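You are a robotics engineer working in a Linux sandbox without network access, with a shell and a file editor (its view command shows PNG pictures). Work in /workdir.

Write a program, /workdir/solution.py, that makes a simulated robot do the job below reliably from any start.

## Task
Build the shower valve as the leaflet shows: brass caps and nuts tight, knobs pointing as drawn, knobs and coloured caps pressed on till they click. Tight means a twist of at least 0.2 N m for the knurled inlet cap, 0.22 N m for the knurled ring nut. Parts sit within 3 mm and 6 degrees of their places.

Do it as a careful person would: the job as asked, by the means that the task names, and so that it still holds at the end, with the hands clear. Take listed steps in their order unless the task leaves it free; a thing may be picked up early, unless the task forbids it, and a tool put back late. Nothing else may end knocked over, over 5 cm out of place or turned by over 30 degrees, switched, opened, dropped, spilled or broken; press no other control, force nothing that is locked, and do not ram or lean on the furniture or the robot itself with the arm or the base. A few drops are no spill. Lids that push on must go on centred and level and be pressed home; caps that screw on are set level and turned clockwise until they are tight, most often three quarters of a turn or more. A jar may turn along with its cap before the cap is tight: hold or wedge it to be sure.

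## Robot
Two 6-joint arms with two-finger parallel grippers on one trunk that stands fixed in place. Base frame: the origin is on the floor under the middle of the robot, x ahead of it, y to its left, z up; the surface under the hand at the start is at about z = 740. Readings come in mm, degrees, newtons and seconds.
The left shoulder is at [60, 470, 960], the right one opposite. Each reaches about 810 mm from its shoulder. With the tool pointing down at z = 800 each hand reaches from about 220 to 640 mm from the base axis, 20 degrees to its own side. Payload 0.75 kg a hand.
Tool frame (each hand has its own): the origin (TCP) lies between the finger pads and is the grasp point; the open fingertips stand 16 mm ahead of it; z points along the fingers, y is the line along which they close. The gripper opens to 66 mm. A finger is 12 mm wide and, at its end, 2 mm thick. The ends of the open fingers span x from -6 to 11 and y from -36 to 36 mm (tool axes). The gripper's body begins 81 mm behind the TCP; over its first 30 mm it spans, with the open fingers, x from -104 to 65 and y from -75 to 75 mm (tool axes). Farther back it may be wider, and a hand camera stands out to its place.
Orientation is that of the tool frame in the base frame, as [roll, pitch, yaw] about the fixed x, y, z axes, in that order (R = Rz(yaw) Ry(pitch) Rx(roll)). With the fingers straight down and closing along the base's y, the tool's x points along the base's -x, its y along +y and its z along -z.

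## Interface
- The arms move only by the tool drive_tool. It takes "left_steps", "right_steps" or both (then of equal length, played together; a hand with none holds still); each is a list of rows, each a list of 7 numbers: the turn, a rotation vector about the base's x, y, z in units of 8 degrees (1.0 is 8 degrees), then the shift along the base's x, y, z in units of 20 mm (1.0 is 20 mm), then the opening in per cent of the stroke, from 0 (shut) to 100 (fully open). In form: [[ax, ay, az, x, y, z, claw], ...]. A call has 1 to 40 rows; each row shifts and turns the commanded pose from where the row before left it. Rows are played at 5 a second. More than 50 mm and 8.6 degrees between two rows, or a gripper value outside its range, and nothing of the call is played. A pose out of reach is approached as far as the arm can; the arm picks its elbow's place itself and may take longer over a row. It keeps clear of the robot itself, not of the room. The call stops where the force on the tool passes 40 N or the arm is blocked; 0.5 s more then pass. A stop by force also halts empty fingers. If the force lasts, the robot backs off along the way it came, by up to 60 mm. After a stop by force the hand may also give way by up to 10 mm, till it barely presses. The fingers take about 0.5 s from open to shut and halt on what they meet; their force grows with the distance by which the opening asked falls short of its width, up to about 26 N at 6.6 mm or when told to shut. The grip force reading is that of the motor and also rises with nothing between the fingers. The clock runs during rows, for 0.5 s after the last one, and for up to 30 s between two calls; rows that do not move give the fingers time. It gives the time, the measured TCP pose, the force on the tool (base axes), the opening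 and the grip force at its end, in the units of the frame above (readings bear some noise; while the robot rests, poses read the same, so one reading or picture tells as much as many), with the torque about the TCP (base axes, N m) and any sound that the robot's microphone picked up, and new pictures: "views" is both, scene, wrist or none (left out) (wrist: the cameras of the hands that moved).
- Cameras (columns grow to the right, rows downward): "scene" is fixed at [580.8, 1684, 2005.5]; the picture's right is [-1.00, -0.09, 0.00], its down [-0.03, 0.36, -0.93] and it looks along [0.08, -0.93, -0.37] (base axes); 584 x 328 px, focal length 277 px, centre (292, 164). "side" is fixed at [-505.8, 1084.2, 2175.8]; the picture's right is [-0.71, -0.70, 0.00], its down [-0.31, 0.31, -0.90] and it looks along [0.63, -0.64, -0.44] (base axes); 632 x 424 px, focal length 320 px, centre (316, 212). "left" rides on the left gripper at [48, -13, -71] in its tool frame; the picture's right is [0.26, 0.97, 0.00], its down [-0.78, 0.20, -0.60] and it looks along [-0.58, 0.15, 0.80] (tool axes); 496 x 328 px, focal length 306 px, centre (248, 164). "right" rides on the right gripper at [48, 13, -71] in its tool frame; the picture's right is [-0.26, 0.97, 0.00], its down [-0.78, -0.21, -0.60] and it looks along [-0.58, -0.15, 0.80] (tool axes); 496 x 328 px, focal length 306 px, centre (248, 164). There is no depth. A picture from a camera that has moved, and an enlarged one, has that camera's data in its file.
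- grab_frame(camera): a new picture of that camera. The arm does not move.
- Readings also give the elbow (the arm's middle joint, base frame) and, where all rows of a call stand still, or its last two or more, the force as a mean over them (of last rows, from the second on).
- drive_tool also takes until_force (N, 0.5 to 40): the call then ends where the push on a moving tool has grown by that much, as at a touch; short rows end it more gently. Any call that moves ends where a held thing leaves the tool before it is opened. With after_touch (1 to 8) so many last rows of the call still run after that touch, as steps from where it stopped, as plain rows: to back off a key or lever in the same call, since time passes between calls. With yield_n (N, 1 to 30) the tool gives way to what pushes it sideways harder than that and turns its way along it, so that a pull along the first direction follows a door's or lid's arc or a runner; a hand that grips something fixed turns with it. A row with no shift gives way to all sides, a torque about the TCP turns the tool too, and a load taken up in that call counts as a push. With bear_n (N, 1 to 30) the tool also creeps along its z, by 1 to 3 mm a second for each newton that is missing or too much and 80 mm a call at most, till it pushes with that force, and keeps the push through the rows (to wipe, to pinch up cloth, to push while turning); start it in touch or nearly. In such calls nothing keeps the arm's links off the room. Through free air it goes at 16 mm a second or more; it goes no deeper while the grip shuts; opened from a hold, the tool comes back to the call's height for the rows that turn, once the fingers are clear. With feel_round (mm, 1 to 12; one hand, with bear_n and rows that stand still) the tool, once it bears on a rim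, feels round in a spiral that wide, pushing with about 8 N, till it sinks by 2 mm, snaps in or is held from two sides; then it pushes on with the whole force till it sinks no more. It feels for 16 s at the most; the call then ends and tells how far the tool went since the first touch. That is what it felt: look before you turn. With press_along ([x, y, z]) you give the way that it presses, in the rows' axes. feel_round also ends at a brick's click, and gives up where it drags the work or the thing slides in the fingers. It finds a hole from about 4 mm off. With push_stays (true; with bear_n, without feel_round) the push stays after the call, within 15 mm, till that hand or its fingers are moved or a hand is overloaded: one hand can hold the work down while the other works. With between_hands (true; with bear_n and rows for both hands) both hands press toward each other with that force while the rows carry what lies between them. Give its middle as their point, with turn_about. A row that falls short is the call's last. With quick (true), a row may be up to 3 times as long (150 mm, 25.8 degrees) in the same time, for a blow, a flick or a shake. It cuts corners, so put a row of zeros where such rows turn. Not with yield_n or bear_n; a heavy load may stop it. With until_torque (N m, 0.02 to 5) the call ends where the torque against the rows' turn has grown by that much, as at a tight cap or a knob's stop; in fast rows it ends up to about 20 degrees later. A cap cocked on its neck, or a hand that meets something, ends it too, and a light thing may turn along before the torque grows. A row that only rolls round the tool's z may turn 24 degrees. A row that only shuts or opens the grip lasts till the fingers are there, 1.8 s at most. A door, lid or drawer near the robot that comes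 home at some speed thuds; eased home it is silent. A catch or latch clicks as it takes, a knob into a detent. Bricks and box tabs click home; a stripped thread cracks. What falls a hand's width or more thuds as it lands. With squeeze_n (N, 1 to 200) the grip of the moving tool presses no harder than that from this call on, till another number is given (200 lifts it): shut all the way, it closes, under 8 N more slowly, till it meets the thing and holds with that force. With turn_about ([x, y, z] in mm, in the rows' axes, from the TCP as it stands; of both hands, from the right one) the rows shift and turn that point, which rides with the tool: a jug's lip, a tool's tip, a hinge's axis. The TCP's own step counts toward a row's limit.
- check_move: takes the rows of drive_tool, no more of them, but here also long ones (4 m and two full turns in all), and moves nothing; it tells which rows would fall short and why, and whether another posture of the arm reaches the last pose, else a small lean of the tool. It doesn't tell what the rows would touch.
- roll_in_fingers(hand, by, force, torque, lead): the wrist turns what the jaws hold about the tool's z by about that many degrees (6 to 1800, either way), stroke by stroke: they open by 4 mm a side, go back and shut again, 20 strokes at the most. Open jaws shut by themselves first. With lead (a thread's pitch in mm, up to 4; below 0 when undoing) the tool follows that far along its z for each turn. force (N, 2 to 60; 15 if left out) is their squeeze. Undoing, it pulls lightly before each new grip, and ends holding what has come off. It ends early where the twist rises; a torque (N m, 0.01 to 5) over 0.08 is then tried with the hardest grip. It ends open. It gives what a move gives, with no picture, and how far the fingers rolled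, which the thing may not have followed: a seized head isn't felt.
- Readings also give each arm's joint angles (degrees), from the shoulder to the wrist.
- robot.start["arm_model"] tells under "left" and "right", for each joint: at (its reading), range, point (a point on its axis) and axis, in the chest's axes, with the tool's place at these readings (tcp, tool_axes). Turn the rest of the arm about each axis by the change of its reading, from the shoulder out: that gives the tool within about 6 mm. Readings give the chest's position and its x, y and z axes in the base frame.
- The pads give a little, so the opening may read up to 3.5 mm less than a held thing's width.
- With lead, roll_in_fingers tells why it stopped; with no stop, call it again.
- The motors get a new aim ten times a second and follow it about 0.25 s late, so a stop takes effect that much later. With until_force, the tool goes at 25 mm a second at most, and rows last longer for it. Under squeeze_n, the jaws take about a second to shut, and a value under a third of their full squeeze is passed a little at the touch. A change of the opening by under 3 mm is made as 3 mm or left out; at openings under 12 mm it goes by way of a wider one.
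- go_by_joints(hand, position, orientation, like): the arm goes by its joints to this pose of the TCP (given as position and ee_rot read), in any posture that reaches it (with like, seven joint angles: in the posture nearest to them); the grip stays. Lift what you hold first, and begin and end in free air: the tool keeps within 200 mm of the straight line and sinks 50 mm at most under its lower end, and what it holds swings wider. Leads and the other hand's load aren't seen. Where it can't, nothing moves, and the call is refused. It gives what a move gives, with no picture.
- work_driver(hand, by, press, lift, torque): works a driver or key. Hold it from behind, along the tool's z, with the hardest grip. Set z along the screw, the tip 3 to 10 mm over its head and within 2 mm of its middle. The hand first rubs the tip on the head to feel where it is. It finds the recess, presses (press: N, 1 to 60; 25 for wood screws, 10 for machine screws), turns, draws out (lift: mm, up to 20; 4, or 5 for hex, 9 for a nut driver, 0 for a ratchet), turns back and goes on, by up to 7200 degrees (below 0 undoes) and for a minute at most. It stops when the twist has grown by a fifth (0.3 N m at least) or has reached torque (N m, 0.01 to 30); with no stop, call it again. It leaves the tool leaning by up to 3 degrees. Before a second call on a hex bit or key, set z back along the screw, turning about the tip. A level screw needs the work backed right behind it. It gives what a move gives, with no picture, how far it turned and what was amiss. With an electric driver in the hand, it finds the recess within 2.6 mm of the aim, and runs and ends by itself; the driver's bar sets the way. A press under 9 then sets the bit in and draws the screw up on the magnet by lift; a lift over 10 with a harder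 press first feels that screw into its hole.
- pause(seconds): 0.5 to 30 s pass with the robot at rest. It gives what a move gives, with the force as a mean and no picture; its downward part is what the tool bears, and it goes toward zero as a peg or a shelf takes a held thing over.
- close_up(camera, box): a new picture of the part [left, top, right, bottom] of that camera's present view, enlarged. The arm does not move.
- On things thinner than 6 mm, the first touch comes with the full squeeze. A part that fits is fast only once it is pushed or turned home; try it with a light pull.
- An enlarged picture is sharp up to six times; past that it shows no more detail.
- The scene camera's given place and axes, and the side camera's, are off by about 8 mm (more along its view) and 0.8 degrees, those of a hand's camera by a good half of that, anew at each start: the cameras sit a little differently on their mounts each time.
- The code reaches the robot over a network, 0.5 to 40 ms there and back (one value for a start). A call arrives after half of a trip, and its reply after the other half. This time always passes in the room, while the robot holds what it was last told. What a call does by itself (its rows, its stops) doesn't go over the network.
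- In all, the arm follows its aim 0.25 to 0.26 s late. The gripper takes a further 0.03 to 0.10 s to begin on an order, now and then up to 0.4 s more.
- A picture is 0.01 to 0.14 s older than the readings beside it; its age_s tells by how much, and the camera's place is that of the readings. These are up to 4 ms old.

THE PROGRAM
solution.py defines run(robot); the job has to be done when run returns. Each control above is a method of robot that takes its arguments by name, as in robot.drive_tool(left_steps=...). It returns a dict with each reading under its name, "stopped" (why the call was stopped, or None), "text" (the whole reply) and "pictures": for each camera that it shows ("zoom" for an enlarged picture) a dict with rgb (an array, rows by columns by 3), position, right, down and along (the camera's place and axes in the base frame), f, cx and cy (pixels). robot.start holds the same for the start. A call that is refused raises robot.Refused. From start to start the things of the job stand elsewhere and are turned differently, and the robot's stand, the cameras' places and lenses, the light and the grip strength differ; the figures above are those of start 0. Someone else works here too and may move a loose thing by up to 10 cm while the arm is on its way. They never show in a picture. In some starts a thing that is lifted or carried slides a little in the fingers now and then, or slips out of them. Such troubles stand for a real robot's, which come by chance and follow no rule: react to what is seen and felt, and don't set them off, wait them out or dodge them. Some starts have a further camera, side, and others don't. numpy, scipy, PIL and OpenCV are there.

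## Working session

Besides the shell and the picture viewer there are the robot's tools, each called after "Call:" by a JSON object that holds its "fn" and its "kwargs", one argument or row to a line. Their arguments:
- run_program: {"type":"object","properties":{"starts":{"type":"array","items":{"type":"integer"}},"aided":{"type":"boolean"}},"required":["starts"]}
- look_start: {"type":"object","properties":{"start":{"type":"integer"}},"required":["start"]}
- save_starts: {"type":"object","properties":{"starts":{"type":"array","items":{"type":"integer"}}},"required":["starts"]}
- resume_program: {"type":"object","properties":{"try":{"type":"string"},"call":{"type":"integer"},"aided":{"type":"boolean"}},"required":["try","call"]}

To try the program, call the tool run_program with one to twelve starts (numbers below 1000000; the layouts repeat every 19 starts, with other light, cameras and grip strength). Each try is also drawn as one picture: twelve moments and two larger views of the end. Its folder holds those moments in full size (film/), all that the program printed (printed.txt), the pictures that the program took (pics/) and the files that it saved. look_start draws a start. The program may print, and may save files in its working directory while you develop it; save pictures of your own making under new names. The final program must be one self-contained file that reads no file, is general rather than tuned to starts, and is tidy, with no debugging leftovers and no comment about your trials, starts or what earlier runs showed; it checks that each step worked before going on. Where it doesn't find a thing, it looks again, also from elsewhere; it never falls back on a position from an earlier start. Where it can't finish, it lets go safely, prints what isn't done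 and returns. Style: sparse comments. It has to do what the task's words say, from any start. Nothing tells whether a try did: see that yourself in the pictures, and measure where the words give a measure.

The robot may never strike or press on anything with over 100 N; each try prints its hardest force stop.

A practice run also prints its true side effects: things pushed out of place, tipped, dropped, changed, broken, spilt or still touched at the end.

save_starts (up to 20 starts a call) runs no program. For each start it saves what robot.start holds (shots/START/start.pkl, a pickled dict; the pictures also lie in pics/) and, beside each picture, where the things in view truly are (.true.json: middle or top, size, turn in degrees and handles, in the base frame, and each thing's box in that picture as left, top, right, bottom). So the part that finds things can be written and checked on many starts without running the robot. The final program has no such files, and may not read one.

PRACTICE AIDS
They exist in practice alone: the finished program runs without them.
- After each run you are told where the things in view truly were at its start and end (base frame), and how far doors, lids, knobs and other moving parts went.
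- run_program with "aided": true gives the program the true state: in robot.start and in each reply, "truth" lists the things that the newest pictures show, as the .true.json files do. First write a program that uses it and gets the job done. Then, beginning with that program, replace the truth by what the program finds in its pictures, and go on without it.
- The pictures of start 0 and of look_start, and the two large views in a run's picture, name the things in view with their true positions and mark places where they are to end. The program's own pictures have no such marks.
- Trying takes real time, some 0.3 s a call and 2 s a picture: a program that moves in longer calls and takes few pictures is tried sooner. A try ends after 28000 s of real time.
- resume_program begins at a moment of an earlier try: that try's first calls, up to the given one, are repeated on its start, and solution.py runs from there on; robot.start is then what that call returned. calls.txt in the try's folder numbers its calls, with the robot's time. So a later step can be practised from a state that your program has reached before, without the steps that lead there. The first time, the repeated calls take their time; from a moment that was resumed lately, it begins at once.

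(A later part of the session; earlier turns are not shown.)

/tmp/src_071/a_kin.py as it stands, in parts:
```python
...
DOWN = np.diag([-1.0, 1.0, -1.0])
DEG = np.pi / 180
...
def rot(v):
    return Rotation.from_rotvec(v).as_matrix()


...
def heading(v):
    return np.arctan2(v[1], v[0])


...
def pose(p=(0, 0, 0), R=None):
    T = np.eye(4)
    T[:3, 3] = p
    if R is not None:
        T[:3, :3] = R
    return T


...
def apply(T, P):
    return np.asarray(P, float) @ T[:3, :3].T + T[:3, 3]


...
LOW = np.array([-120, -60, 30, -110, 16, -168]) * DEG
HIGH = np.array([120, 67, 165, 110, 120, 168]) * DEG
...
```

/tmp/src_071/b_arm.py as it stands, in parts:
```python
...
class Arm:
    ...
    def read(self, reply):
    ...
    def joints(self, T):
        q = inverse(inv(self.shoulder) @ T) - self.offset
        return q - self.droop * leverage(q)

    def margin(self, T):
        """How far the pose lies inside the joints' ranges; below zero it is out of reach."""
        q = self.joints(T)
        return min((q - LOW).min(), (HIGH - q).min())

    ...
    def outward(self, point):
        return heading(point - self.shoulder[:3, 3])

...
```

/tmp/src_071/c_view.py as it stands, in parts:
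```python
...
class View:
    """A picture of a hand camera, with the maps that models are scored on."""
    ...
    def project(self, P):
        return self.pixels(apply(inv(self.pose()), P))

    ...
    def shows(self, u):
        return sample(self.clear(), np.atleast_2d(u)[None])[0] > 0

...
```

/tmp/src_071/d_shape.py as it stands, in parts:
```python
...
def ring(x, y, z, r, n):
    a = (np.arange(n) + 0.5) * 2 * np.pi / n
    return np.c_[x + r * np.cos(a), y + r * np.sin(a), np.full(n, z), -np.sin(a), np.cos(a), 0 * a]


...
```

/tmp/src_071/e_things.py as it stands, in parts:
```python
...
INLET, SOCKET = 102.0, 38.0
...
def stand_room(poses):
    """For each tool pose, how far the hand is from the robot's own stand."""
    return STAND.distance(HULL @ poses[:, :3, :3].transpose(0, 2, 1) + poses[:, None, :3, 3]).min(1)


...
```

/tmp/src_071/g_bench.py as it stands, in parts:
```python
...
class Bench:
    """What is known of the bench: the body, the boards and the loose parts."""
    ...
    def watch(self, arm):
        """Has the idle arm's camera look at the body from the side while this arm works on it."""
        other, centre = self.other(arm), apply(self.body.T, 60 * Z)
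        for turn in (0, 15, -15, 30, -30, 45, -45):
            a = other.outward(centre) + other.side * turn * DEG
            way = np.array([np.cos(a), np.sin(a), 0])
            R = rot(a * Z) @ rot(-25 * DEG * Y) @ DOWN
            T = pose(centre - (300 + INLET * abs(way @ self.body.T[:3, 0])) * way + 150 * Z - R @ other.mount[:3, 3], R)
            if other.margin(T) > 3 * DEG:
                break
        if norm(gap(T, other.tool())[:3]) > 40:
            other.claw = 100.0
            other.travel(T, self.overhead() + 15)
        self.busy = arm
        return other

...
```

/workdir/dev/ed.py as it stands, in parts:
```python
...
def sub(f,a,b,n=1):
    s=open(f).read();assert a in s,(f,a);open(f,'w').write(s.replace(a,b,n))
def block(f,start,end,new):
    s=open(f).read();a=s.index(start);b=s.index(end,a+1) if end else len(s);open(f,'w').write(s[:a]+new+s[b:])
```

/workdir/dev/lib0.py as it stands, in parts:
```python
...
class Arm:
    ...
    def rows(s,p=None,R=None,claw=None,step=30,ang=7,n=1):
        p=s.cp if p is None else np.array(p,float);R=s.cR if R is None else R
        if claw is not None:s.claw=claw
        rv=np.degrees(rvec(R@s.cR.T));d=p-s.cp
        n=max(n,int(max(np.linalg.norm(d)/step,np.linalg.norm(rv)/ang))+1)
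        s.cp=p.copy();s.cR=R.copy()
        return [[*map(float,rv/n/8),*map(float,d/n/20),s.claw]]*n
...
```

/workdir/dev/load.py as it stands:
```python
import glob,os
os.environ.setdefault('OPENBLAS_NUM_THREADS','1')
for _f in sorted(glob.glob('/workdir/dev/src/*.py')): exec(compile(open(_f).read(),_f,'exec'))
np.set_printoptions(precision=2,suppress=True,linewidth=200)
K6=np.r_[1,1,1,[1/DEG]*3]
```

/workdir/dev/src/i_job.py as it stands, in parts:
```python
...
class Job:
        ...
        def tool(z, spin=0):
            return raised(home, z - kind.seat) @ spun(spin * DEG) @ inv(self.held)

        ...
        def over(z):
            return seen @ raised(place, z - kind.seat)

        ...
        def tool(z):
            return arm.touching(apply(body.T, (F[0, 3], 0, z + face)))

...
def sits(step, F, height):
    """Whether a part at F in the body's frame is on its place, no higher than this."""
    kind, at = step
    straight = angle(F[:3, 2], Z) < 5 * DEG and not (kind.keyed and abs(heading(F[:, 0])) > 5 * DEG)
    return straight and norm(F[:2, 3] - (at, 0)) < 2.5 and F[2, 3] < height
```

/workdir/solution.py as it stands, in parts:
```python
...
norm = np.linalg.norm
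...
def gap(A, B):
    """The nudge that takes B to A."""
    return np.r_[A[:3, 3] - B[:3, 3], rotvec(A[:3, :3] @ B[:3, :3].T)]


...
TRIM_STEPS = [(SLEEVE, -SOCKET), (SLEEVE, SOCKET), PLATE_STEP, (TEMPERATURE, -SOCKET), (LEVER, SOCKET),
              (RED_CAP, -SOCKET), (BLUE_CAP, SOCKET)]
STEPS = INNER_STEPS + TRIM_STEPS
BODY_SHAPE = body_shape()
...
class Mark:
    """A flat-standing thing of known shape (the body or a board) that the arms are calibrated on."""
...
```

View /tmp/m1.png

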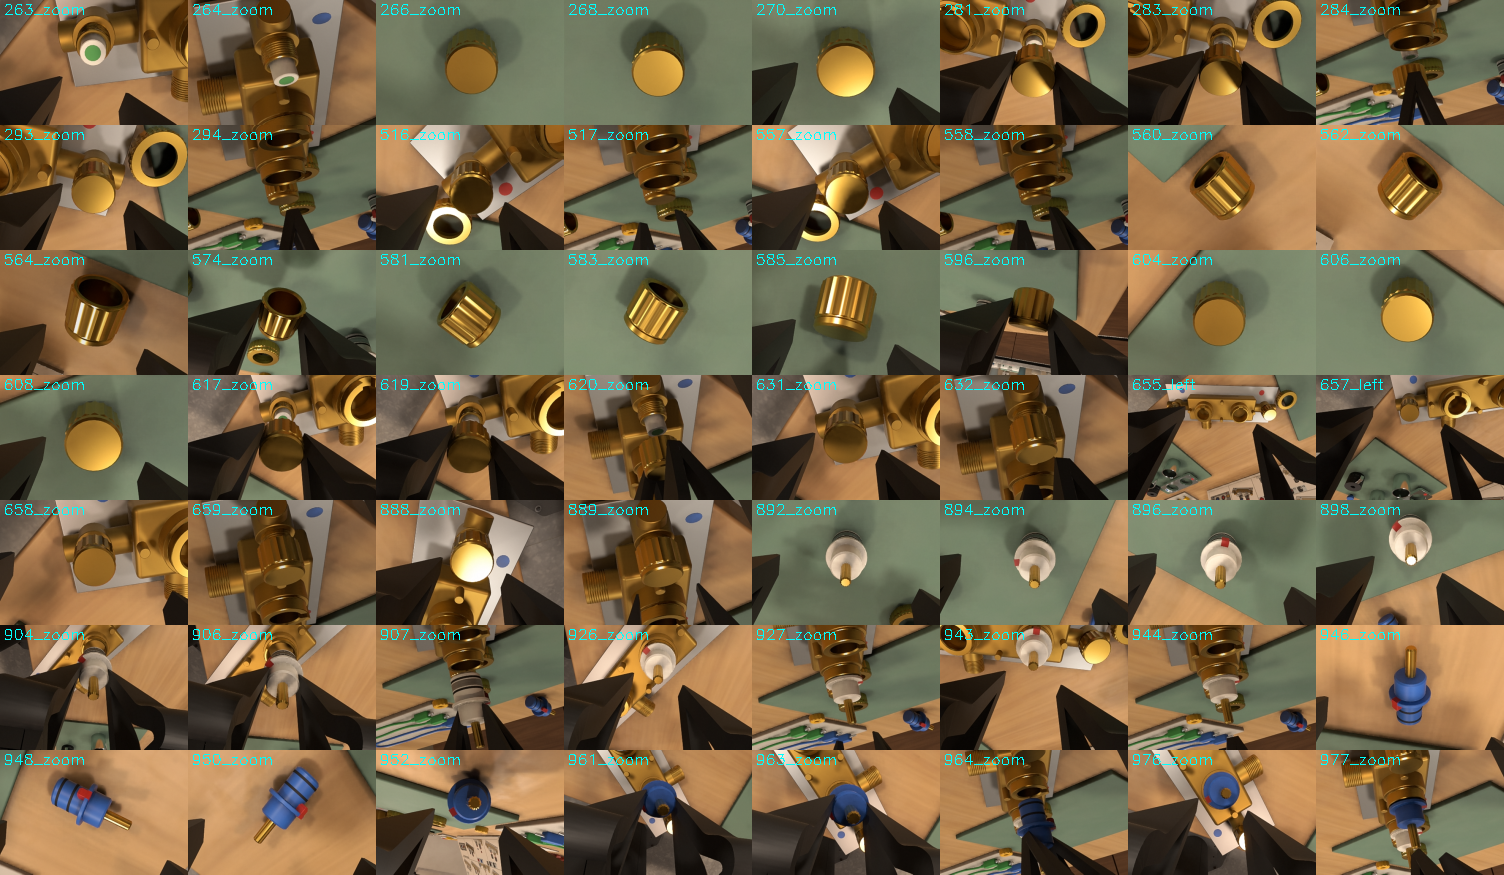

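View /tmp/m.png

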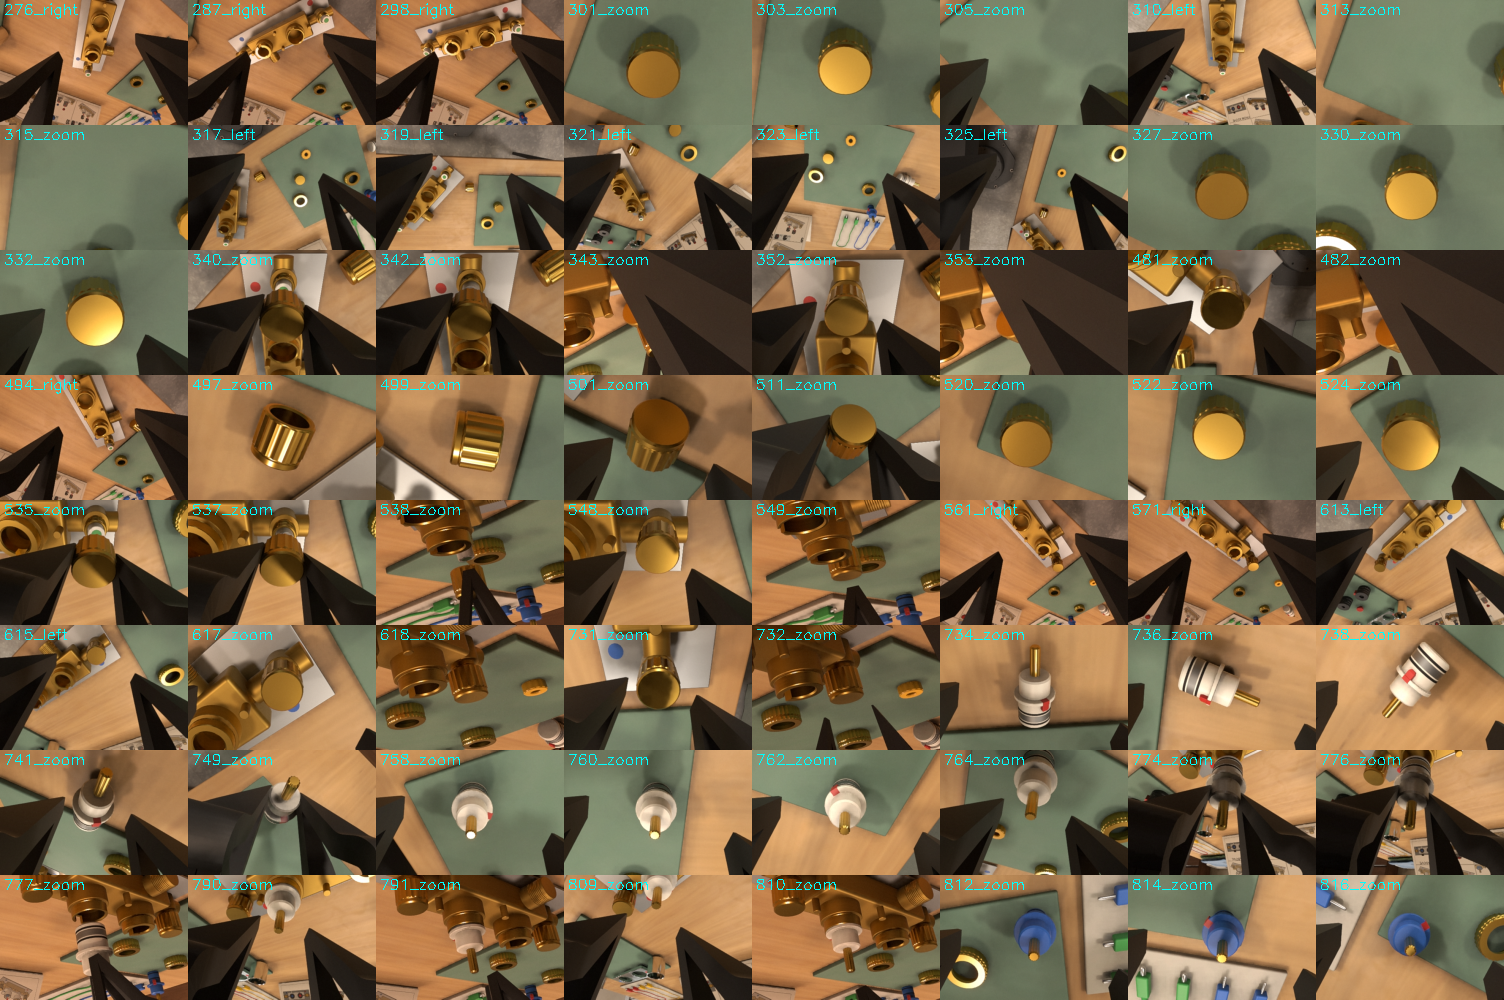

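```bash
cd /workdir/dev; export OPENBLAS_NUM_THREADS=1; ls ../shots | head -30 | tr '\n' ' '; cat > t_watch.py <<'E'
exec(open('/workdir/dev/load.py').read())
import pickle,types
start=pickle.load(open('/workdir/shots/205/start.pkl','rb'))
robot=types.SimpleNamespace(start=start);b=Bench(robot)
rng=np.random.default_rng(0)
def plan(other,B,point,share):
    centre=apply(B,60*Z)
    for turn in (0,15,-15,30,-30,45,-45):
        a=other.outward(centre)+other.side*turn*DEG;way=np.array([np.cos(a),np.sin(a),0])
        eye=centre-(300+INLET*abs(way@B[:3,0]))*way+150*Z
        R=rot(heading(centre+share*(point-centre)-eye)*Z)@rot(-25*DEG*Y)@DOWN
        T=pose(eye-R@other.mount[:3,3],R)
        if other.margin(T)>3*DEG:return T,True,turn
    return T,False,turn
for other,ats in ((b.arms[1],(-102,102,-38,38)),(b.arms[0],(-38,0,38))):
    v=View(start['pictures'][other.hand],other);v.width=66
    for share in (0,.5,1):
        rng=np.random.default_rng(0);rows=[]
        for k in range(400):
            B=pose((rng.uniform(310,500),rng.uniform(-150,110),740),rot(rng.uniform(0,6.28)*Z));row=[]
            for at in ats:
                point=apply(B,(at,0,55));T,ok,turn=plan(other,B,point,share)
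                v.q=np.clip(other.joints(T),LOW,HIGH)
                rim=np.vstack([ring(*point[:2],z,16,8)[:,:3] for z in (775,800,825)])
                row.append((ok,v.shows(v.project(rim)).mean()<.7,turn!=0,stand_room(T[None])[0]<14,np.abs(other.joints(T)[3])/DEG))
            rows.append(row)
        m=np.mean(rows,0);print(other.hand,share,'reach',m[:,0].round(2),'hidden',m[:,1].round(2),'turned',m[:,2].round(2),'stand',m[:,3].round(2),'q4',m[:,4].round(0))
E
python t_watch.py; grep -n "watch" src/*.py
```

```text
0 1 10 11 12 13 14 15 16 17 18 193 2 205 3 4 5 6 7 8 9 right 0 reach [1. 1. 1. 1.] hidden [0.2  0.18 0.   0.  ] turned [0.04 0.04 0.04 0.04] stand [0.08 0.08 0.08 0.08] q4 [4. 4. 4. 4.]
right 0.5 reach [1. 1. 1. 1.] hidden [0. 0. 0. 0.] turned [0.04 0.05 0.05 0.05] stand [0.08 0.08 0.08 0.08] q4 [6. 6. 5. 4.]
right 1 reach [1. 1. 1. 1.] hidden [0. 0. 0. 0.] turned [0.04 0.05 0.04 0.05] stand [0.08 0.08 0.08 0.08] q4 [10. 10.  5.  5.]
left 0 reach [1. 1. 1.] hidden [0. 0. 0.] turned [0.03 0.03 0.03] stand [0.06 0.06 0.06] q4 [4. 4. 4.]
left 0.5 reach [1. 1. 1.] hidden [0. 0. 0.] turned [0.03 0.03 0.03] stand [0.06 0.06 0.06] q4 [4. 4. 4.]
left 1 reach [1. 1. 1.] hidden [0. 0. 0.] turned [0.03 0.03 0.04] stand [0.06 0.06 0.05] q4 [5. 4. 5.]
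src/g_bench.py:32:    def watch(self, arm):
src/i_job.py:177:        views = [a.picture(point, span) for a in (arm, bench.watch(arm))]
src/i_job.py:259:        bench.watch(arm)
```

```bash
cd /workdir/dev; export OPENBLAS_NUM_THREADS=1; if ! grep -q "def watch(self, arm, point)" src/g_bench.py; then python - <<'E'
exec(open('/workdir/dev/ed.py').read())
block('g_bench.py','    def watch(self, arm):','            other.claw = 100.0\n','''    def watch(self, arm, point):
        """Has the idle arm's camera look from the side at the point of the body where this arm works."""
        other, centre = self.other(arm), apply(self.body.T, 60 * Z)
        for turn in (0, 15, -15, 30, -30, 45, -45):
            a = other.outward(centre) + other.side * turn * DEG
            way = np.array([np.cos(a), np.sin(a), 0])
            eye = centre - (300 + INLET * abs(way @ self.body.T[:3, 0])) * way + 150 * Z
            R = rot(heading(point - eye) * Z) @ rot(-25 * DEG * Y) @ DOWN
            T = pose(eye - R @ other.mount[:3, 3], R)
            if other.margin(T) > 3 * DEG:
                break
        off = gap(T, other.tool())
        if norm(off[:3]) > 40 or abs(off[5]) > 8 * DEG:
''')
sub('i_job.py','(arm, bench.watch(arm))]','(arm, bench.watch(arm, point))]')
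sub('i_job.py','        bench.watch(arm)\n','        bench.watch(arm, over(hover)[:3, 3])\n')
sub('i_job.py','(at, 0)) < 2.5 and','(at, 0)) < 3 and')
E
fi; cd /workdir/dev; python build.py; cp ../solution.py /tmp/tidy_072.py; rm -rf /tmp/src_072; cp -r src /tmp/src_072; diff /tmp/tidy_071.py ../solution.py; cat > t_tmp.py <<'E'
import pickle,types
exec(open('/workdir/solution.py').read())
start=pickle.load(open('/workdir/shots/205/start.pkl','rb'))
b=Bench(types.SimpleNamespace(start=start));b.body=Mark(BODY_SHAPE,pose((400,20,740),rot(.3*Z)))
for a in b.arms:
    def travel(T,floor,a=a):a.q=a.joints(T);print(' moves',a.hand,T[:3,3].round(),round(a.margin(T)/DEG))
    a.travel=travel
for step in STEPS:
    for k in range(2):b.watch(b.arms[step in TRIM_STEPS],apply(b.body.T,(step[1]+k,k,50+20*k)))
E
python t_tmp.py
```

```text
2280 lines; unused [] undefined set() long 0
1332,1333c1332,1333
<     def watch(self, arm):
<         """Has the idle arm's camera look at the body from the side while this arm works on it."""
---
>     def watch(self, arm, point):
>         """Has the idle arm's camera look from the side at the point of the body where this arm works."""
1338,1339c1338,1340
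<             R = rot(a * Z) @ rot(-25 * DEG * Y) @ DOWN
<             T = pose(centre - (300 + INLET * abs(way @ self.body.T[:3, 0])) * way + 150 * Z - R @ other.mount[:3, 3], R)
---
>             eye = centre - (300 + INLET * abs(way @ self.body.T[:3, 0])) * way + 150 * Z
>             R = rot(heading(point - eye) * Z) @ rot(-25 * DEG * Y) @ DOWN
>             T = pose(eye - R @ other.mount[:3, 3], R)
1342c1343,1344
<         if norm(gap(T, other.tool())[:3]) > 40:
---
>         off = gap(T, other.tool())
>         if norm(off[:3]) > 40 or abs(off[5]) > 8 * DEG:
1961c1963
<         views = [a.picture(point, span) for a in (arm, bench.watch(arm))]
---
>         views = [a.picture(point, span) for a in (arm, bench.watch(arm, point))]
2033c2035
<         bench.watch(arm)
---
>         bench.watch(arm, over(hover)[:3, 3])
2263c2265
<     return straight and norm(F[:2, 3] - (at, 0)) < 2.5 and F[2, 3] < height
---
>     return straight and norm(F[:2, 3] - (at, 0)) < 3 and F[2, 3] < height
 moves right [ 224. -230.  906.] 14
 moves right [ 243. -247.  906.] 13
 moves right [ 224. -230.  906.] 14
 moves right [ 243. -247.  906.] 13
 moves right [ 232. -236.  906.] 13
 moves left [247. 230. 906.] 13
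 moves left [258. 242. 906.] 13
 moves left [247. 230. 906.] 13
 moves left [258. 242. 906.] 13
 moves left [247. 230. 906.] 13
 moves left [258. 242. 906.] 13
```

Call:
{"fn": "run_program", "kwargs": {
  "starts": [222,223,224,225,226,227,228,229]
}}

```text
start 222: the program ran to its end; ended at 1478 s after 1065 calls; force stops 0; side effects: none; picture: runs/072_start222/film.png
truly, at the start (base frame, mm): shower valve body middle [365.0, 123.0, 770.0], turned 158.0 degrees; check valve insert middle [368.0, 498.0, 760.0], turned -171.0 degrees; chrome sleeve middle [382.0, -129.0, 770.0], turned 97.0 degrees; check valve insert middle [263.0, 330.0, 760.0], turned -120.0 degrees; chrome sleeve middle [259.0, -372.0, 769.0], turned -32.0 degrees; thermostat cartridge middle [464.0, 555.0, 758.0], turned 55.0 degrees; flow cartridge middle [429.0, 299.0, 780.0], turned 27.0 degrees; stop ring middle [409.0, 421.0, 753.0], turned 154.0 degrees; cover plate middle [464.0, -240.0, 760.0], turned -87.0 degrees; knurled inlet cap middle [514.0, 318.0, 760.0], turned 129.0 degrees; knurled inlet cap middle [288.0, 283.0, 760.0], turned 137.0 degrees; knurled ring nut middle [442.0, 510.0, 753.0], turned 91.0 degrees; knurled ring nut middle [295.0, 403.0, 756.0], turned -102.0 degrees; temperature knob middle [300.0, -126.0, 764.0], turned -139.0 degrees; lever knob middle [286.0, -251.0, 764.0], turned -87.0 degrees; index cap middle [325.0, -336.0, 755.0], turned 114.0 degrees
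truly, at the end (base frame, mm): shower valve body middle [336.0, -44.0, 770.0], turned 175.0 degrees; chrome sleeve middle [373.0, -44.0, 797.0], turned 94.0 degrees; chrome sleeve middle [298.0, -36.0, 797.0], turned 44.0 degrees; thermostat cartridge middle [374.0, -43.0, 807.0], turned 172.0 degrees; flow cartridge middle [298.0, -36.0, 807.0], turned 174.0 degrees; stop ring middle [374.0, -42.0, 823.0], turned 81.0 degrees; cover plate middle [335.0, -40.0, 792.0], turned 175.0 degrees; knurled inlet cap middle [438.0, -49.0, 782.0], turned 30.0 degrees; knurled inlet cap middle [235.0, -30.0, 782.0], turned 109.0 degrees; knurled ring nut middle [298.0, -36.0, 800.0], turned -70.0 degrees; knurled ring nut middle [374.0, -43.0, 800.0], turned -174.0 degrees; temperature knob middle [374.0, -40.0, 837.0], turned 174.0 degrees; lever knob middle [299.0, -25.0, 837.0], turned 174.0 degrees; index cap middle [374.0, -43.0, 853.0], turned 130.0 degrees; index cap middle [298.0, -36.0, 853.0], turned 166.0 degrees; valve parts board middle [380.0, 375.0, 744.0], turned -90.0 degrees
The shower valve is built.

start 223: the program ran to its end; ended at 1464 s after 1103 calls; force stops 0; side effects: none; picture: runs/072_start223/film.png
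truly, at the start (base frame, mm): shower valve body middle [439.0, 117.0, 770.0], turned 129.0 degrees; check valve insert middle [535.0, 358.0, 760.0], turned 145.0 degrees; chrome sleeve middle [392.0, -116.0, 770.0], turned 60.0 degrees; check valve insert middle [478.0, 357.0, 760.0], turned 149.0 degrees; chrome sleeve middle [430.0, -185.0, 770.0], turned -90.0 degrees; thermostat cartridge middle [398.0, 387.0, 780.0], turned 14.0 degrees; flow cartridge middle [447.0, 245.0, 758.0], turned -51.0 degrees; stop ring middle [459.0, 484.0, 753.0], turned -123.0 degrees; cover plate middle [520.0, -185.0, 760.0], turned -90.0 degrees; knurled inlet cap middle [385.0, 290.0, 756.0], turned -19.0 degrees; knurled inlet cap middle [542.0, 287.0, 756.0], turned 86.0 degrees; knurled ring nut middle [339.0, 549.0, 756.0], turned -42.0 degrees; knurled ring nut middle [337.0, 444.0, 756.0], turned 77.0 degrees; temperature knob middle [444.0, -321.0, 761.0], turned 95.0 degrees; lever knob middle [341.0, -185.0, 764.0], turned -90.0 degrees; index cap middle [337.0, -289.0, 755.0], turned 6.0 degrees
truly, at the end (base frame, mm): shower valve body middle [375.0, 16.0, 770.0], turned 7.0 degrees; chrome sleeve middle [338.0, 7.0, 797.0], turned 69.0 degrees; chrome sleeve middle [414.0, 16.0, 797.0], turned -73.0 degrees; thermostat cartridge middle [339.0, 7.0, 807.0], turned 7.0 degrees; flow cartridge middle [413.0, 16.0, 807.0], turned 8.0 degrees; stop ring middle [339.0, 7.0, 823.0], turned 94.0 degrees; cover plate middle [377.0, 10.0, 792.0], turned 7.0 degrees; knurled inlet cap middle [477.0, 25.0, 782.0], turned -127.0 degrees; knurled inlet cap middle [275.0, -1.0, 782.0], turned -50.0 degrees; knurled ring nut middle [338.0, 7.0, 800.0], turned 144.0 degrees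; knurled ring nut middle [414.0, 17.0, 800.0], turned -71.0 degrees; temperature knob middle [339.0, 4.0, 837.0], turned 9.0 degrees; lever knob middle [415.0, 6.0, 837.0], turned 8.0 degrees; index cap middle [339.0, 7.0, 853.0], turned 30.0 degrees; index cap middle [413.0, 16.0, 853.0], turned 6.0 degrees; valve parts board middle [430.0, 425.0, 744.0], turned -90.0 degrees
The shower valve is built.

start 224: the program ran to its end; ended at 2076 s after 1604 calls; force stops 0; side effects: sv nut0 on the floor; picture: runs/072_start224/film.png
truly, at the start (base frame, mm): shower valve body middle [497.0, -20.0, 770.0], turned -108.0 degrees; check valve insert middle [429.0, 349.0, 760.0], turned -68.0 degrees; chrome sleeve middle [461.0, -222.0, 768.0], turned 163.0 degrees; chrome sleeve middle [441.0, -415.0, 770.0], turned -141.0 degrees; thermostat cartridge middle [320.0, 166.0, 780.0], turned 46.0 degrees; flow cartridge middle [522.0, 191.0, 780.0], turned -31.0 degrees; stop ring middle [553.0, 263.0, 753.0], turned 133.0 degrees; cover plate middle [522.0, -358.0, 760.0], turned -90.0 degrees; knurled inlet cap middle [384.0, 187.0, 760.0], turned 83.0 degrees; knurled inlet cap middle [349.0, 256.0, 760.0], turned -2.0 degrees; knurled ring nut middle [419.0, 403.0, 753.0], turned -139.0 degrees; knurled ring nut middle [442.0, 249.0, 756.0], turned 120.0 degrees; temperature knob middle [393.0, -226.0, 763.0], turned -12.0 degrees; lever knob middle [343.0, -357.0, 764.0], turned -90.0 degrees; index cap middle [408.0, -326.0, 755.0], turned 78.0 degrees; valve parts board middle [423.0, 267.0, 744.0], turned -87.0 degrees
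truly, at the end (base frame, mm): shower valve body middle [372.0, 51.0, 770.0], turned -172.0 degrees; chrome sleeve middle [461.0, -222.0, 768.0], turned 163.0 degrees; chrome sleeve middle [441.0, -415.0, 770.0], turned -141.0 degrees; thermostat cartridge middle [409.0, 61.0, 807.0], turned -169.0 degrees; flow cartridge middle [334.0, 50.0, 808.0], turned -172.0 degrees; cover plate middle [522.0, -358.0, 760.0], turned -90.0 degrees; knurled inlet cap middle [472.0, 70.0, 782.0], turned 6.0 degrees; knurled inlet cap middle [270.0, 41.0, 782.0], turned -62.0 degrees; knurled ring nut middle [-466.0, 821.0, 21.0], turned 176.0 degrees; knurled ring nut middle [409.0, 61.0, 800.0], turned 78.0 degrees; temperature knob middle [393.0, -226.0, 763.0], turned -12.0 degrees; lever knob middle [343.0, -357.0, 764.0], turned -90.0 degrees; index cap middle [408.0, -326.0, 755.0], turned 78.0 degrees; valve trim board middle [432.0, -358.0, 748.0], turned -90.0 degrees; valve parts board middle [424.0, 269.0, 744.0], turned -87.0 degrees; red plug middle [624.0, -451.0, 754.0], turned -90.0 degrees
Trying again: a part slipped out of the fingers
Trying again: the ring nut was not found
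Trying again: the ring nut was not found
Trying again: the ring nut is not between the fingers
Trying again: the ring nut was not found
Trying again: the ring nut is not between the fingers
Trying again: the ring nut was not found
Trying again: the ring nut was not found
Stopped: the ring nut was not found
Not done: ring nut, stop ring, sleeve, sleeve, cover plate, temperature knob, lever knob, red cap, blue cap

start 225: the program ran to its end; ended at 1614 s after 1238 calls; force stops 0; side effects: none; picture: runs/072_start225/film.png
truly, at the start (base frame, mm): shower valve body middle [410.0, -30.0, 770.0], turned -26.0 degrees; check valve insert middle [539.0, 194.0, 747.0], turned -68.0 degrees; chrome sleeve middle [355.0, -262.0, 770.0], turned -86.0 degrees; check valve insert middle [376.0, 309.0, 760.0], turned 16.0 degrees; chrome sleeve middle [360.0, -342.0, 770.0], turned -86.0 degrees; thermostat cartridge middle [315.0, 350.0, 780.0], turned -111.0 degrees; flow cartridge middle [436.0, 355.0, 780.0], turned 115.0 degrees; stop ring middle [523.0, 338.0, 749.0], turned -6.0 degrees; cover plate middle [450.0, -335.0, 760.0], turned -86.0 degrees; knurled inlet cap middle [247.0, 359.0, 760.0], turned 84.0 degrees; knurled inlet cap middle [476.0, 154.0, 760.0], turned 80.0 degrees; knurled ring nut middle [360.0, 169.0, 756.0], turned 94.0 degrees; knurled ring nut middle [279.0, 274.0, 756.0], turned -159.0 degrees; temperature knob middle [371.0, -401.0, 764.0], turned -92.0 degrees; lever knob middle [277.0, -376.0, 764.0], turned 104.0 degrees; index cap middle [291.0, -460.0, 755.0], turned 131.0 degrees
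truly, at the end (base frame, mm): shower valve body middle [331.0, -67.0, 770.0], turned -16.0 degrees; chrome sleeve middle [293.0, -61.0, 797.0], turned -61.0 degrees; chrome sleeve middle [366.0, -83.0, 797.0], turned -81.0 degrees; thermostat cartridge middle [293.0, -61.0, 807.0], turned -15.0 degrees; flow cartridge middle [366.0, -83.0, 807.0], turned -18.0 degrees; stop ring middle [294.0, -61.0, 823.0], turned -97.0 degrees; cover plate middle [330.0, -73.0, 792.0], turned -17.0 degrees; knurled inlet cap middle [427.0, -100.0, 782.0], turned 1.0 degrees; knurled inlet cap middle [232.0, -43.0, 782.0], turned 0.0 degrees; knurled ring nut middle [293.0, -61.0, 800.0], turned 7.0 degrees; knurled ring nut middle [366.0, -82.0, 800.0], turned 146.0 degrees; temperature knob middle [292.0, -63.0, 837.0], turned -16.0 degrees; lever knob middle [363.0, -93.0, 837.0], turned -16.0 degrees; index cap middle [293.0, -61.0, 853.0], turned -168.0 degrees; index cap middle [366.0, -83.0, 853.0], turned -18.0 degrees; valve trim board middle [360.0, -342.0, 748.0], turned -86.0 degrees
The shower valve is built.

start 226: the program ran to its end; ended at 1768 s after 1383 calls; force stops 1, the hardest at 40 N; side effects: none; picture: runs/072_start226/film.png
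truly, at the start (base frame, mm): shower valve body middle [412.0, 101.0, 770.0], turned 168.0 degrees; check valve insert middle [508.0, 401.0, 760.0], turned -117.0 degrees; chrome sleeve middle [432.0, -64.0, 770.0], turned 20.0 degrees; chrome sleeve middle [427.0, -147.0, 770.0], turned -145.0 degrees; thermostat cartridge middle [430.0, 409.0, 780.0], turned 73.0 degrees; flow cartridge middle [291.0, 527.0, 780.0], turned -112.0 degrees; stop ring middle [503.0, 362.0, 753.0], turned -29.0 degrees; cover plate middle [518.0, -181.0, 760.0], turned -92.0 degrees; knurled inlet cap middle [368.0, 315.0, 756.0], turned 22.0 degrees; knurled inlet cap middle [301.0, 474.0, 760.0], turned -138.0 degrees; knurled ring nut middle [454.0, 547.0, 756.0], turned -113.0 degrees; knurled ring nut middle [450.0, 354.0, 756.0], turned -84.0 degrees; temperature knob middle [339.0, -55.0, 764.0], turned -41.0 degrees; lever knob middle [410.0, -229.0, 764.0], turned 36.0 degrees; valve parts board middle [406.0, 451.0, 744.0], turned -90.0 degrees; valve trim board middle [428.0, -179.0, 748.0], turned -92.0 degrees
truly, at the end (base frame, mm): shower valve body middle [373.0, 5.0, 770.0], turned -176.0 degrees; chrome sleeve middle [411.0, 13.0, 797.0], turned 38.0 degrees; chrome sleeve middle [336.0, 5.0, 797.0], turned -112.0 degrees; thermostat cartridge middle [411.0, 11.0, 807.0], turned -176.0 degrees; flow cartridge middle [335.0, 7.0, 807.0], turned -175.0 degrees; cover plate middle [374.0, 9.0, 792.0], turned -173.0 degrees; knurled inlet cap middle [271.0, 3.0, 782.0], turned -21.0 degrees; knurled inlet cap middle [475.0, 15.0, 782.0], turned 160.0 degrees; knurled ring nut middle [335.0, 7.0, 800.0], turned 158.0 degrees; knurled ring nut middle [411.0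, 11.0, 800.0], turned -141.0 degrees; temperature knob middle [411.0, 13.0, 837.0], turned -175.0 degrees; lever knob middle [335.0, 18.0, 837.0], turned -177.0 degrees; index cap middle [411.0, 11.0, 853.0], turned -73.0 degrees; index cap middle [335.0, 7.0, 853.0], turned 26.0 degrees; valve parts board middle [406.0, 451.0, 744.0], turned -90.0 degrees; valve trim board middle [428.0, -179.0, 748.0], turned -92.0 degrees
Trying again: the cover plate does not sit right
The shower valve is built.

start 227: the program ran to its end; ended at 1662 s after 1291 calls; force stops 0; side effects: none; picture: runs/072_start227/film.png
truly, at the start (base frame, mm): shower valve body middle [526.0, -10.0, 770.0], turned -76.0 degrees; check valve insert middle [359.0, 210.0, 760.0], turned 169.0 degrees; chrome sleeve middle [431.0, -469.0, 768.0], turned -119.0 degrees; check valve insert middle [533.0, 174.0, 760.0], turned -35.0 degrees; chrome sleeve middle [479.0, -198.0, 768.0], turned -123.0 degrees; thermostat cartridge middle [454.0, 339.0, 780.0], turned 17.0 degrees; flow cartridge middle [546.0, 297.0, 780.0], turned -107.0 degrees; cover plate middle [516.0, -336.0, 760.0], turned -93.0 degrees; knurled inlet cap middle [316.0, 345.0, 760.0], turned -5.0 degrees; knurled inlet cap middle [451.0, 210.0, 760.0], turned 135.0 degrees; knurled ring nut middle [382.0, 361.0, 756.0], turned 147.0 degrees; knurled ring nut middle [373.0, 293.0, 756.0], turned 122.0 degrees; temperature knob middle [335.0, -220.0, 764.0], turned 42.0 degrees; lever knob middle [337.0, -327.0, 764.0], turned -93.0 degrees; index cap middle [335.0, -438.0, 755.0], turned -159.0 degrees; index cap middle [377.0, -409.0, 755.0], turned -93.0 degrees
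truly, at the end (base frame, mm): shower valve body middle [363.0, -120.0, 770.0], turned -165.0 degrees; chrome sleeve middle [398.0, -106.0, 797.0], turned -45.0 degrees; chrome sleeve middle [324.0, -125.0, 797.0], turned -121.0 degrees; thermostat cartridge middle [398.0, -105.0, 807.0], turned -168.0 degrees; flow cartridge middle [325.0, -125.0, 807.0], turned -166.0 degrees; cover plate middle [360.0, -116.0, 792.0], turned -166.0 degrees; knurled inlet cap middle [263.0, -141.0, 782.0], turned -89.0 degrees; knurled inlet cap middle [460.0, -90.0, 782.0], turned 84.0 degrees; knurled ring nut middle [398.0, -106.0, 800.0], turned 65.0 degrees; knurled ring nut middle [325.0, -125.0, 800.0], turned 67.0 degrees; temperature knob middle [398.0, -103.0, 837.0], turned -168.0 degrees; lever knob middle [322.0, -114.0, 837.0], turned -165.0 degrees; index cap middle [398.0, -105.0, 853.0], turned -117.0 degrees; index cap middle [325.0, -125.0, 853.0], turned -51.0 degrees; valve trim board middle [426.0, -332.0, 748.0], turned -93.0 degrees; valve parts board middle [417.0, 298.0, 744.0], turned -90.0 degrees
The shower valve is built.

start 228: the program ran to its end; ended at 1558 s after 1163 calls; force stops 0; side effects: none; picture: runs/072_start228/film.png
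truly, at the start (base frame, mm): shower valve body middle [539.0, 18.0, 770.0], turned -92.0 degrees; check valve insert middle [612.0, 268.0, 760.0], turned -110.0 degrees; chrome sleeve middle [545.0, -147.0, 768.0], turned -163.0 degrees; chrome sleeve middle [495.0, -403.0, 770.0], turned -62.0 degrees; thermostat cartridge middle [494.0, 434.0, 780.0], turned -14.0 degrees; flow cartridge middle [569.0, 376.0, 780.0], turned -69.0 degrees; stop ring middle [586.0, 438.0, 753.0], turned 95.0 degrees; cover plate middle [573.0, -285.0, 760.0], turned -90.0 degrees; knurled inlet cap middle [627.0, 192.0, 754.0], turned -141.0 degrees; knurled inlet cap middle [551.0, 187.0, 756.0], turned 146.0 degrees; knurled ring nut middle [463.0, 189.0, 753.0], turned -31.0 degrees; knurled ring nut middle [375.0, 443.0, 756.0], turned 85.0 degrees; temperature knob middle [500.0, -255.0, 764.0], turned -99.0 degrees; lever knob middle [386.0, -305.0, 764.0], turned -125.0 degrees; index cap middle [383.0, -366.0, 755.0], turned -90.0 degrees; valve parts board middle [480.0, 325.0, 744.0], turned -90.0 degrees
truly, at the end (base frame, mm): shower valve body middle [378.0, -19.0, 770.0], turned -77.0 degrees; chrome sleeve middle [381.0, -57.0, 797.0], turned -167.0 degrees; chrome sleeve middle [364.0, 17.0, 797.0], turned -17.0 degrees; thermostat cartridge middle [365.0, 17.0, 807.0], turned -77.0 degrees; flow cartridge middle [382.0, -57.0, 807.0], turned -77.0 degrees; cover plate middle [373.0, -20.0, 792.0], turned -77.0 degrees; knurled inlet cap middle [396.0, -119.0, 782.0], turned 69.0 degrees; knurled inlet cap middle [350.0, 79.0, 782.0], turned 169.0 degrees; knurled ring nut middle [382.0, -57.0, 800.0], turned 12.0 degrees; knurled ring nut middle [365.0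, 17.0, 800.0], turned 73.0 degrees; temperature knob middle [362.0, 16.0, 837.0], turned -77.0 degrees; lever knob middle [372.0, -59.0, 837.0], turned -78.0 degrees; index cap middle [365.0, 17.0, 853.0], turned -45.0 degrees; index cap middle [382.0, -57.0, 853.0], turned -119.0 degrees; valve parts board middle [480.0, 325.0, 744.0], turned -90.0 degrees; valve trim board middle [483.0, -285.0, 748.0], turned -90.0 degrees
The shower valve is built.

start 229: the program ran to its end; ended at 1619 s after 1259 calls; force stops 0; side effects: none; picture: runs/072_start229/film.png
truly, at the start (base frame, mm): shower valve body middle [465.0, -25.0, 770.0], turned 76.0 degrees; check valve insert middle [412.0, 201.0, 760.0], turned -62.0 degrees; chrome sleeve middle [330.0, -223.0, 770.0], turned 28.0 degrees; check valve insert middle [329.0, 164.0, 760.0], turned -58.0 degrees; chrome sleeve middle [363.0, -467.0, 770.0], turned -83.0 degrees; thermostat cartridge middle [449.0, 289.0, 780.0], turned 9.0 degrees; flow cartridge middle [505.0, 272.0, 780.0], turned -90.0 degrees; stop ring middle [416.0, 141.0, 750.0], turned 105.0 degrees; cover plate middle [503.0, -342.0, 760.0], turned -90.0 degrees; knurled inlet cap middle [306.0, 232.0, 760.0], turned -103.0 degrees; knurled inlet cap middle [480.0, 191.0, 760.0], turned -113.0 degrees; knurled ring nut middle [300.0, 331.0, 756.0], turned 176.0 degrees; knurled ring nut middle [519.0, 332.0, 756.0], turned 122.0 degrees; temperature knob middle [459.0, -463.0, 764.0], turned -168.0 degrees; lever knob middle [400.0, -350.0, 764.0], turned -130.0 degrees; index cap middle [486.0, -220.0, 755.0], turned 93.0 degrees
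truly, at the end (base frame, mm): shower valve body middle [360.0, -109.0, 770.0], turned 21.0 degrees; chrome sleeve middle [397.0, -100.0, 797.0], turned 28.0 degrees; chrome sleeve middle [326.0, -128.0, 797.0], turned -32.0 degrees; flow cartridge middle [397.0, -100.0, 807.0], turned 21.0 degrees; stop ring middle [326.0, -126.0, 823.0], turned 137.0 degrees; cover plate middle [361.0, -115.0, 792.0], turned 21.0 degrees; knurled inlet cap middle [266.0, -149.0, 782.0], turned -138.0 degrees; knurled inlet cap middle [457.0, -77.0, 782.0], turned -147.0 degrees; knurled ring nut middle [397.0, -100.0, 800.0], turned 158.0 degrees; knurled ring nut middle [326.0, -127.0, 800.0], turned 57.0 degrees; temperature knob middle [327.0, -128.0, 837.0], turned 21.0 degrees; lever knob middle [400.0, -110.0, 837.0], turned 20.0 degrees; index cap middle [326.0, -126.0, 853.0], turned 119.0 degrees; index cap middle [397.0, -100.0, 853.0], turned 40.0 degrees; valve trim board middle [413.0, -343.0, 748.0], turned -90.0 degrees; valve parts board middle [430.0, 275.0, 744.0], turned -90.0 degrees
Trying again: a part slipped out of the fingers
The shower valve is built.
```

```bash
cd /workdir; cmp solution.py /tmp/tidy_072.py && echo same; ls runs | tail -12; ls runs/072_start224; cat runs/072_start224/printed.txt; wc -l runs/072_start224/calls.txt
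```

```text
same
071_start218
071_start219
071_start220
071_start221
072_start222
072_start223
072_start224
072_start225
072_start226
072_start227
072_start228
072_start229
calls.txt
film
film.png
pics
printed.txt
solution.py
Trying again: a part slipped out of the fingers
Trying again: the ring nut was not found
Trying again: the ring nut was not found
Trying again: the ring nut is not between the fingers
Trying again: the ring nut was not found
Trying again: the ring nut is not between the fingers
Trying again: the ring nut was not found
Trying again: the ring nut was not found
Stopped: the ring nut was not found
Not done: ring nut, stop ring, sleeve, sleeve, cover plate, temperature knob, lever knob, red cap, blue cap
1604 runs/072_start224/calls.txt
```

View /workdir/runs/072_start224/film.png

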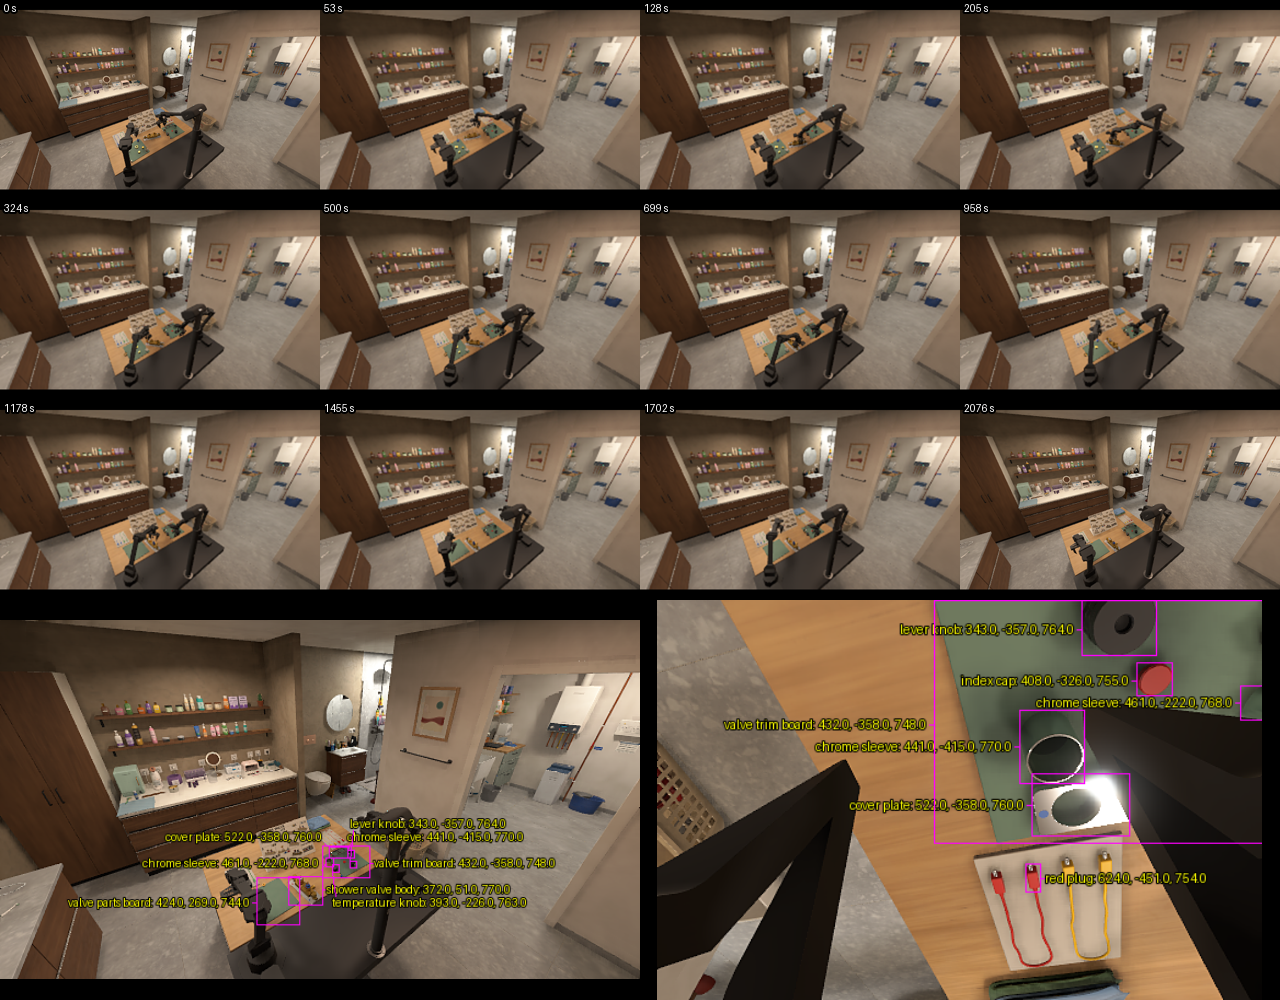

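```bash
cd /workdir/dev; cat last.py; cat pm.py; ls ../runs/072_start224/pics | grep -c png; ls ../runs/072_start224/pics | tail -5; sed -n 1,5p ../runs/072_start224/calls.txt | cut -c1-300; grep -n "roll_in" ../runs/072_start224/calls.txt | cut -c1-220
```

```text
# last.py RUN i j cols scale : the program's pictures number i..j (python slice, counted in order)
import sys,glob,cv2,os
sys.path.insert(0,'/workdir/dev')
from mont import montage
run=sorted(glob.glob(f'/workdir/runs/{sys.argv[1]}*'))[0]
fs=[f for c,f in sorted((int(os.path.basename(f).split('_')[0]),f) for f in glob.glob(run+'/pics/*.png'))]
print(len(fs));fs=fs[int(sys.argv[2]):int(sys.argv[3])]
montage([cv2.imread(f)[...,::-1] for f in fs],int(sys.argv[4]),scale=float(sys.argv[5]),labels=[os.path.basename(f)[:-4] for f in fs])
# pm.py RUN a b cols scale : the program's own pictures of calls a..b
import sys,glob,cv2,re,os
sys.path.insert(0,'/workdir/dev')
from mont import montage
run=sorted(glob.glob(f'/workdir/runs/{sys.argv[1]}*'))[0];a,b=int(sys.argv[2]),int(sys.argv[3])
fs=sorted((int(os.path.basename(f).split('_')[0]),f) for f in glob.glob(run+'/pics/*.png'))
fs=[(c,f) for c,f in fs if a<=c<=b]
montage([cv2.imread(f)[...,::-1] for c,f in fs],int(sys.argv[4]),scale=float(sys.argv[5]),labels=[os.path.basename(f)[:-4] for c,f in fs])
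print(len(fs))
454
994_left.png
996_left.json
996_left.png
998_left.json
998_left.png
1 3.1 s drive_tool
2 4.7 s drive_tool
3 4.7 s grab_frame
4 7.1 s drive_tool
5 7.1 s grab_frame
```

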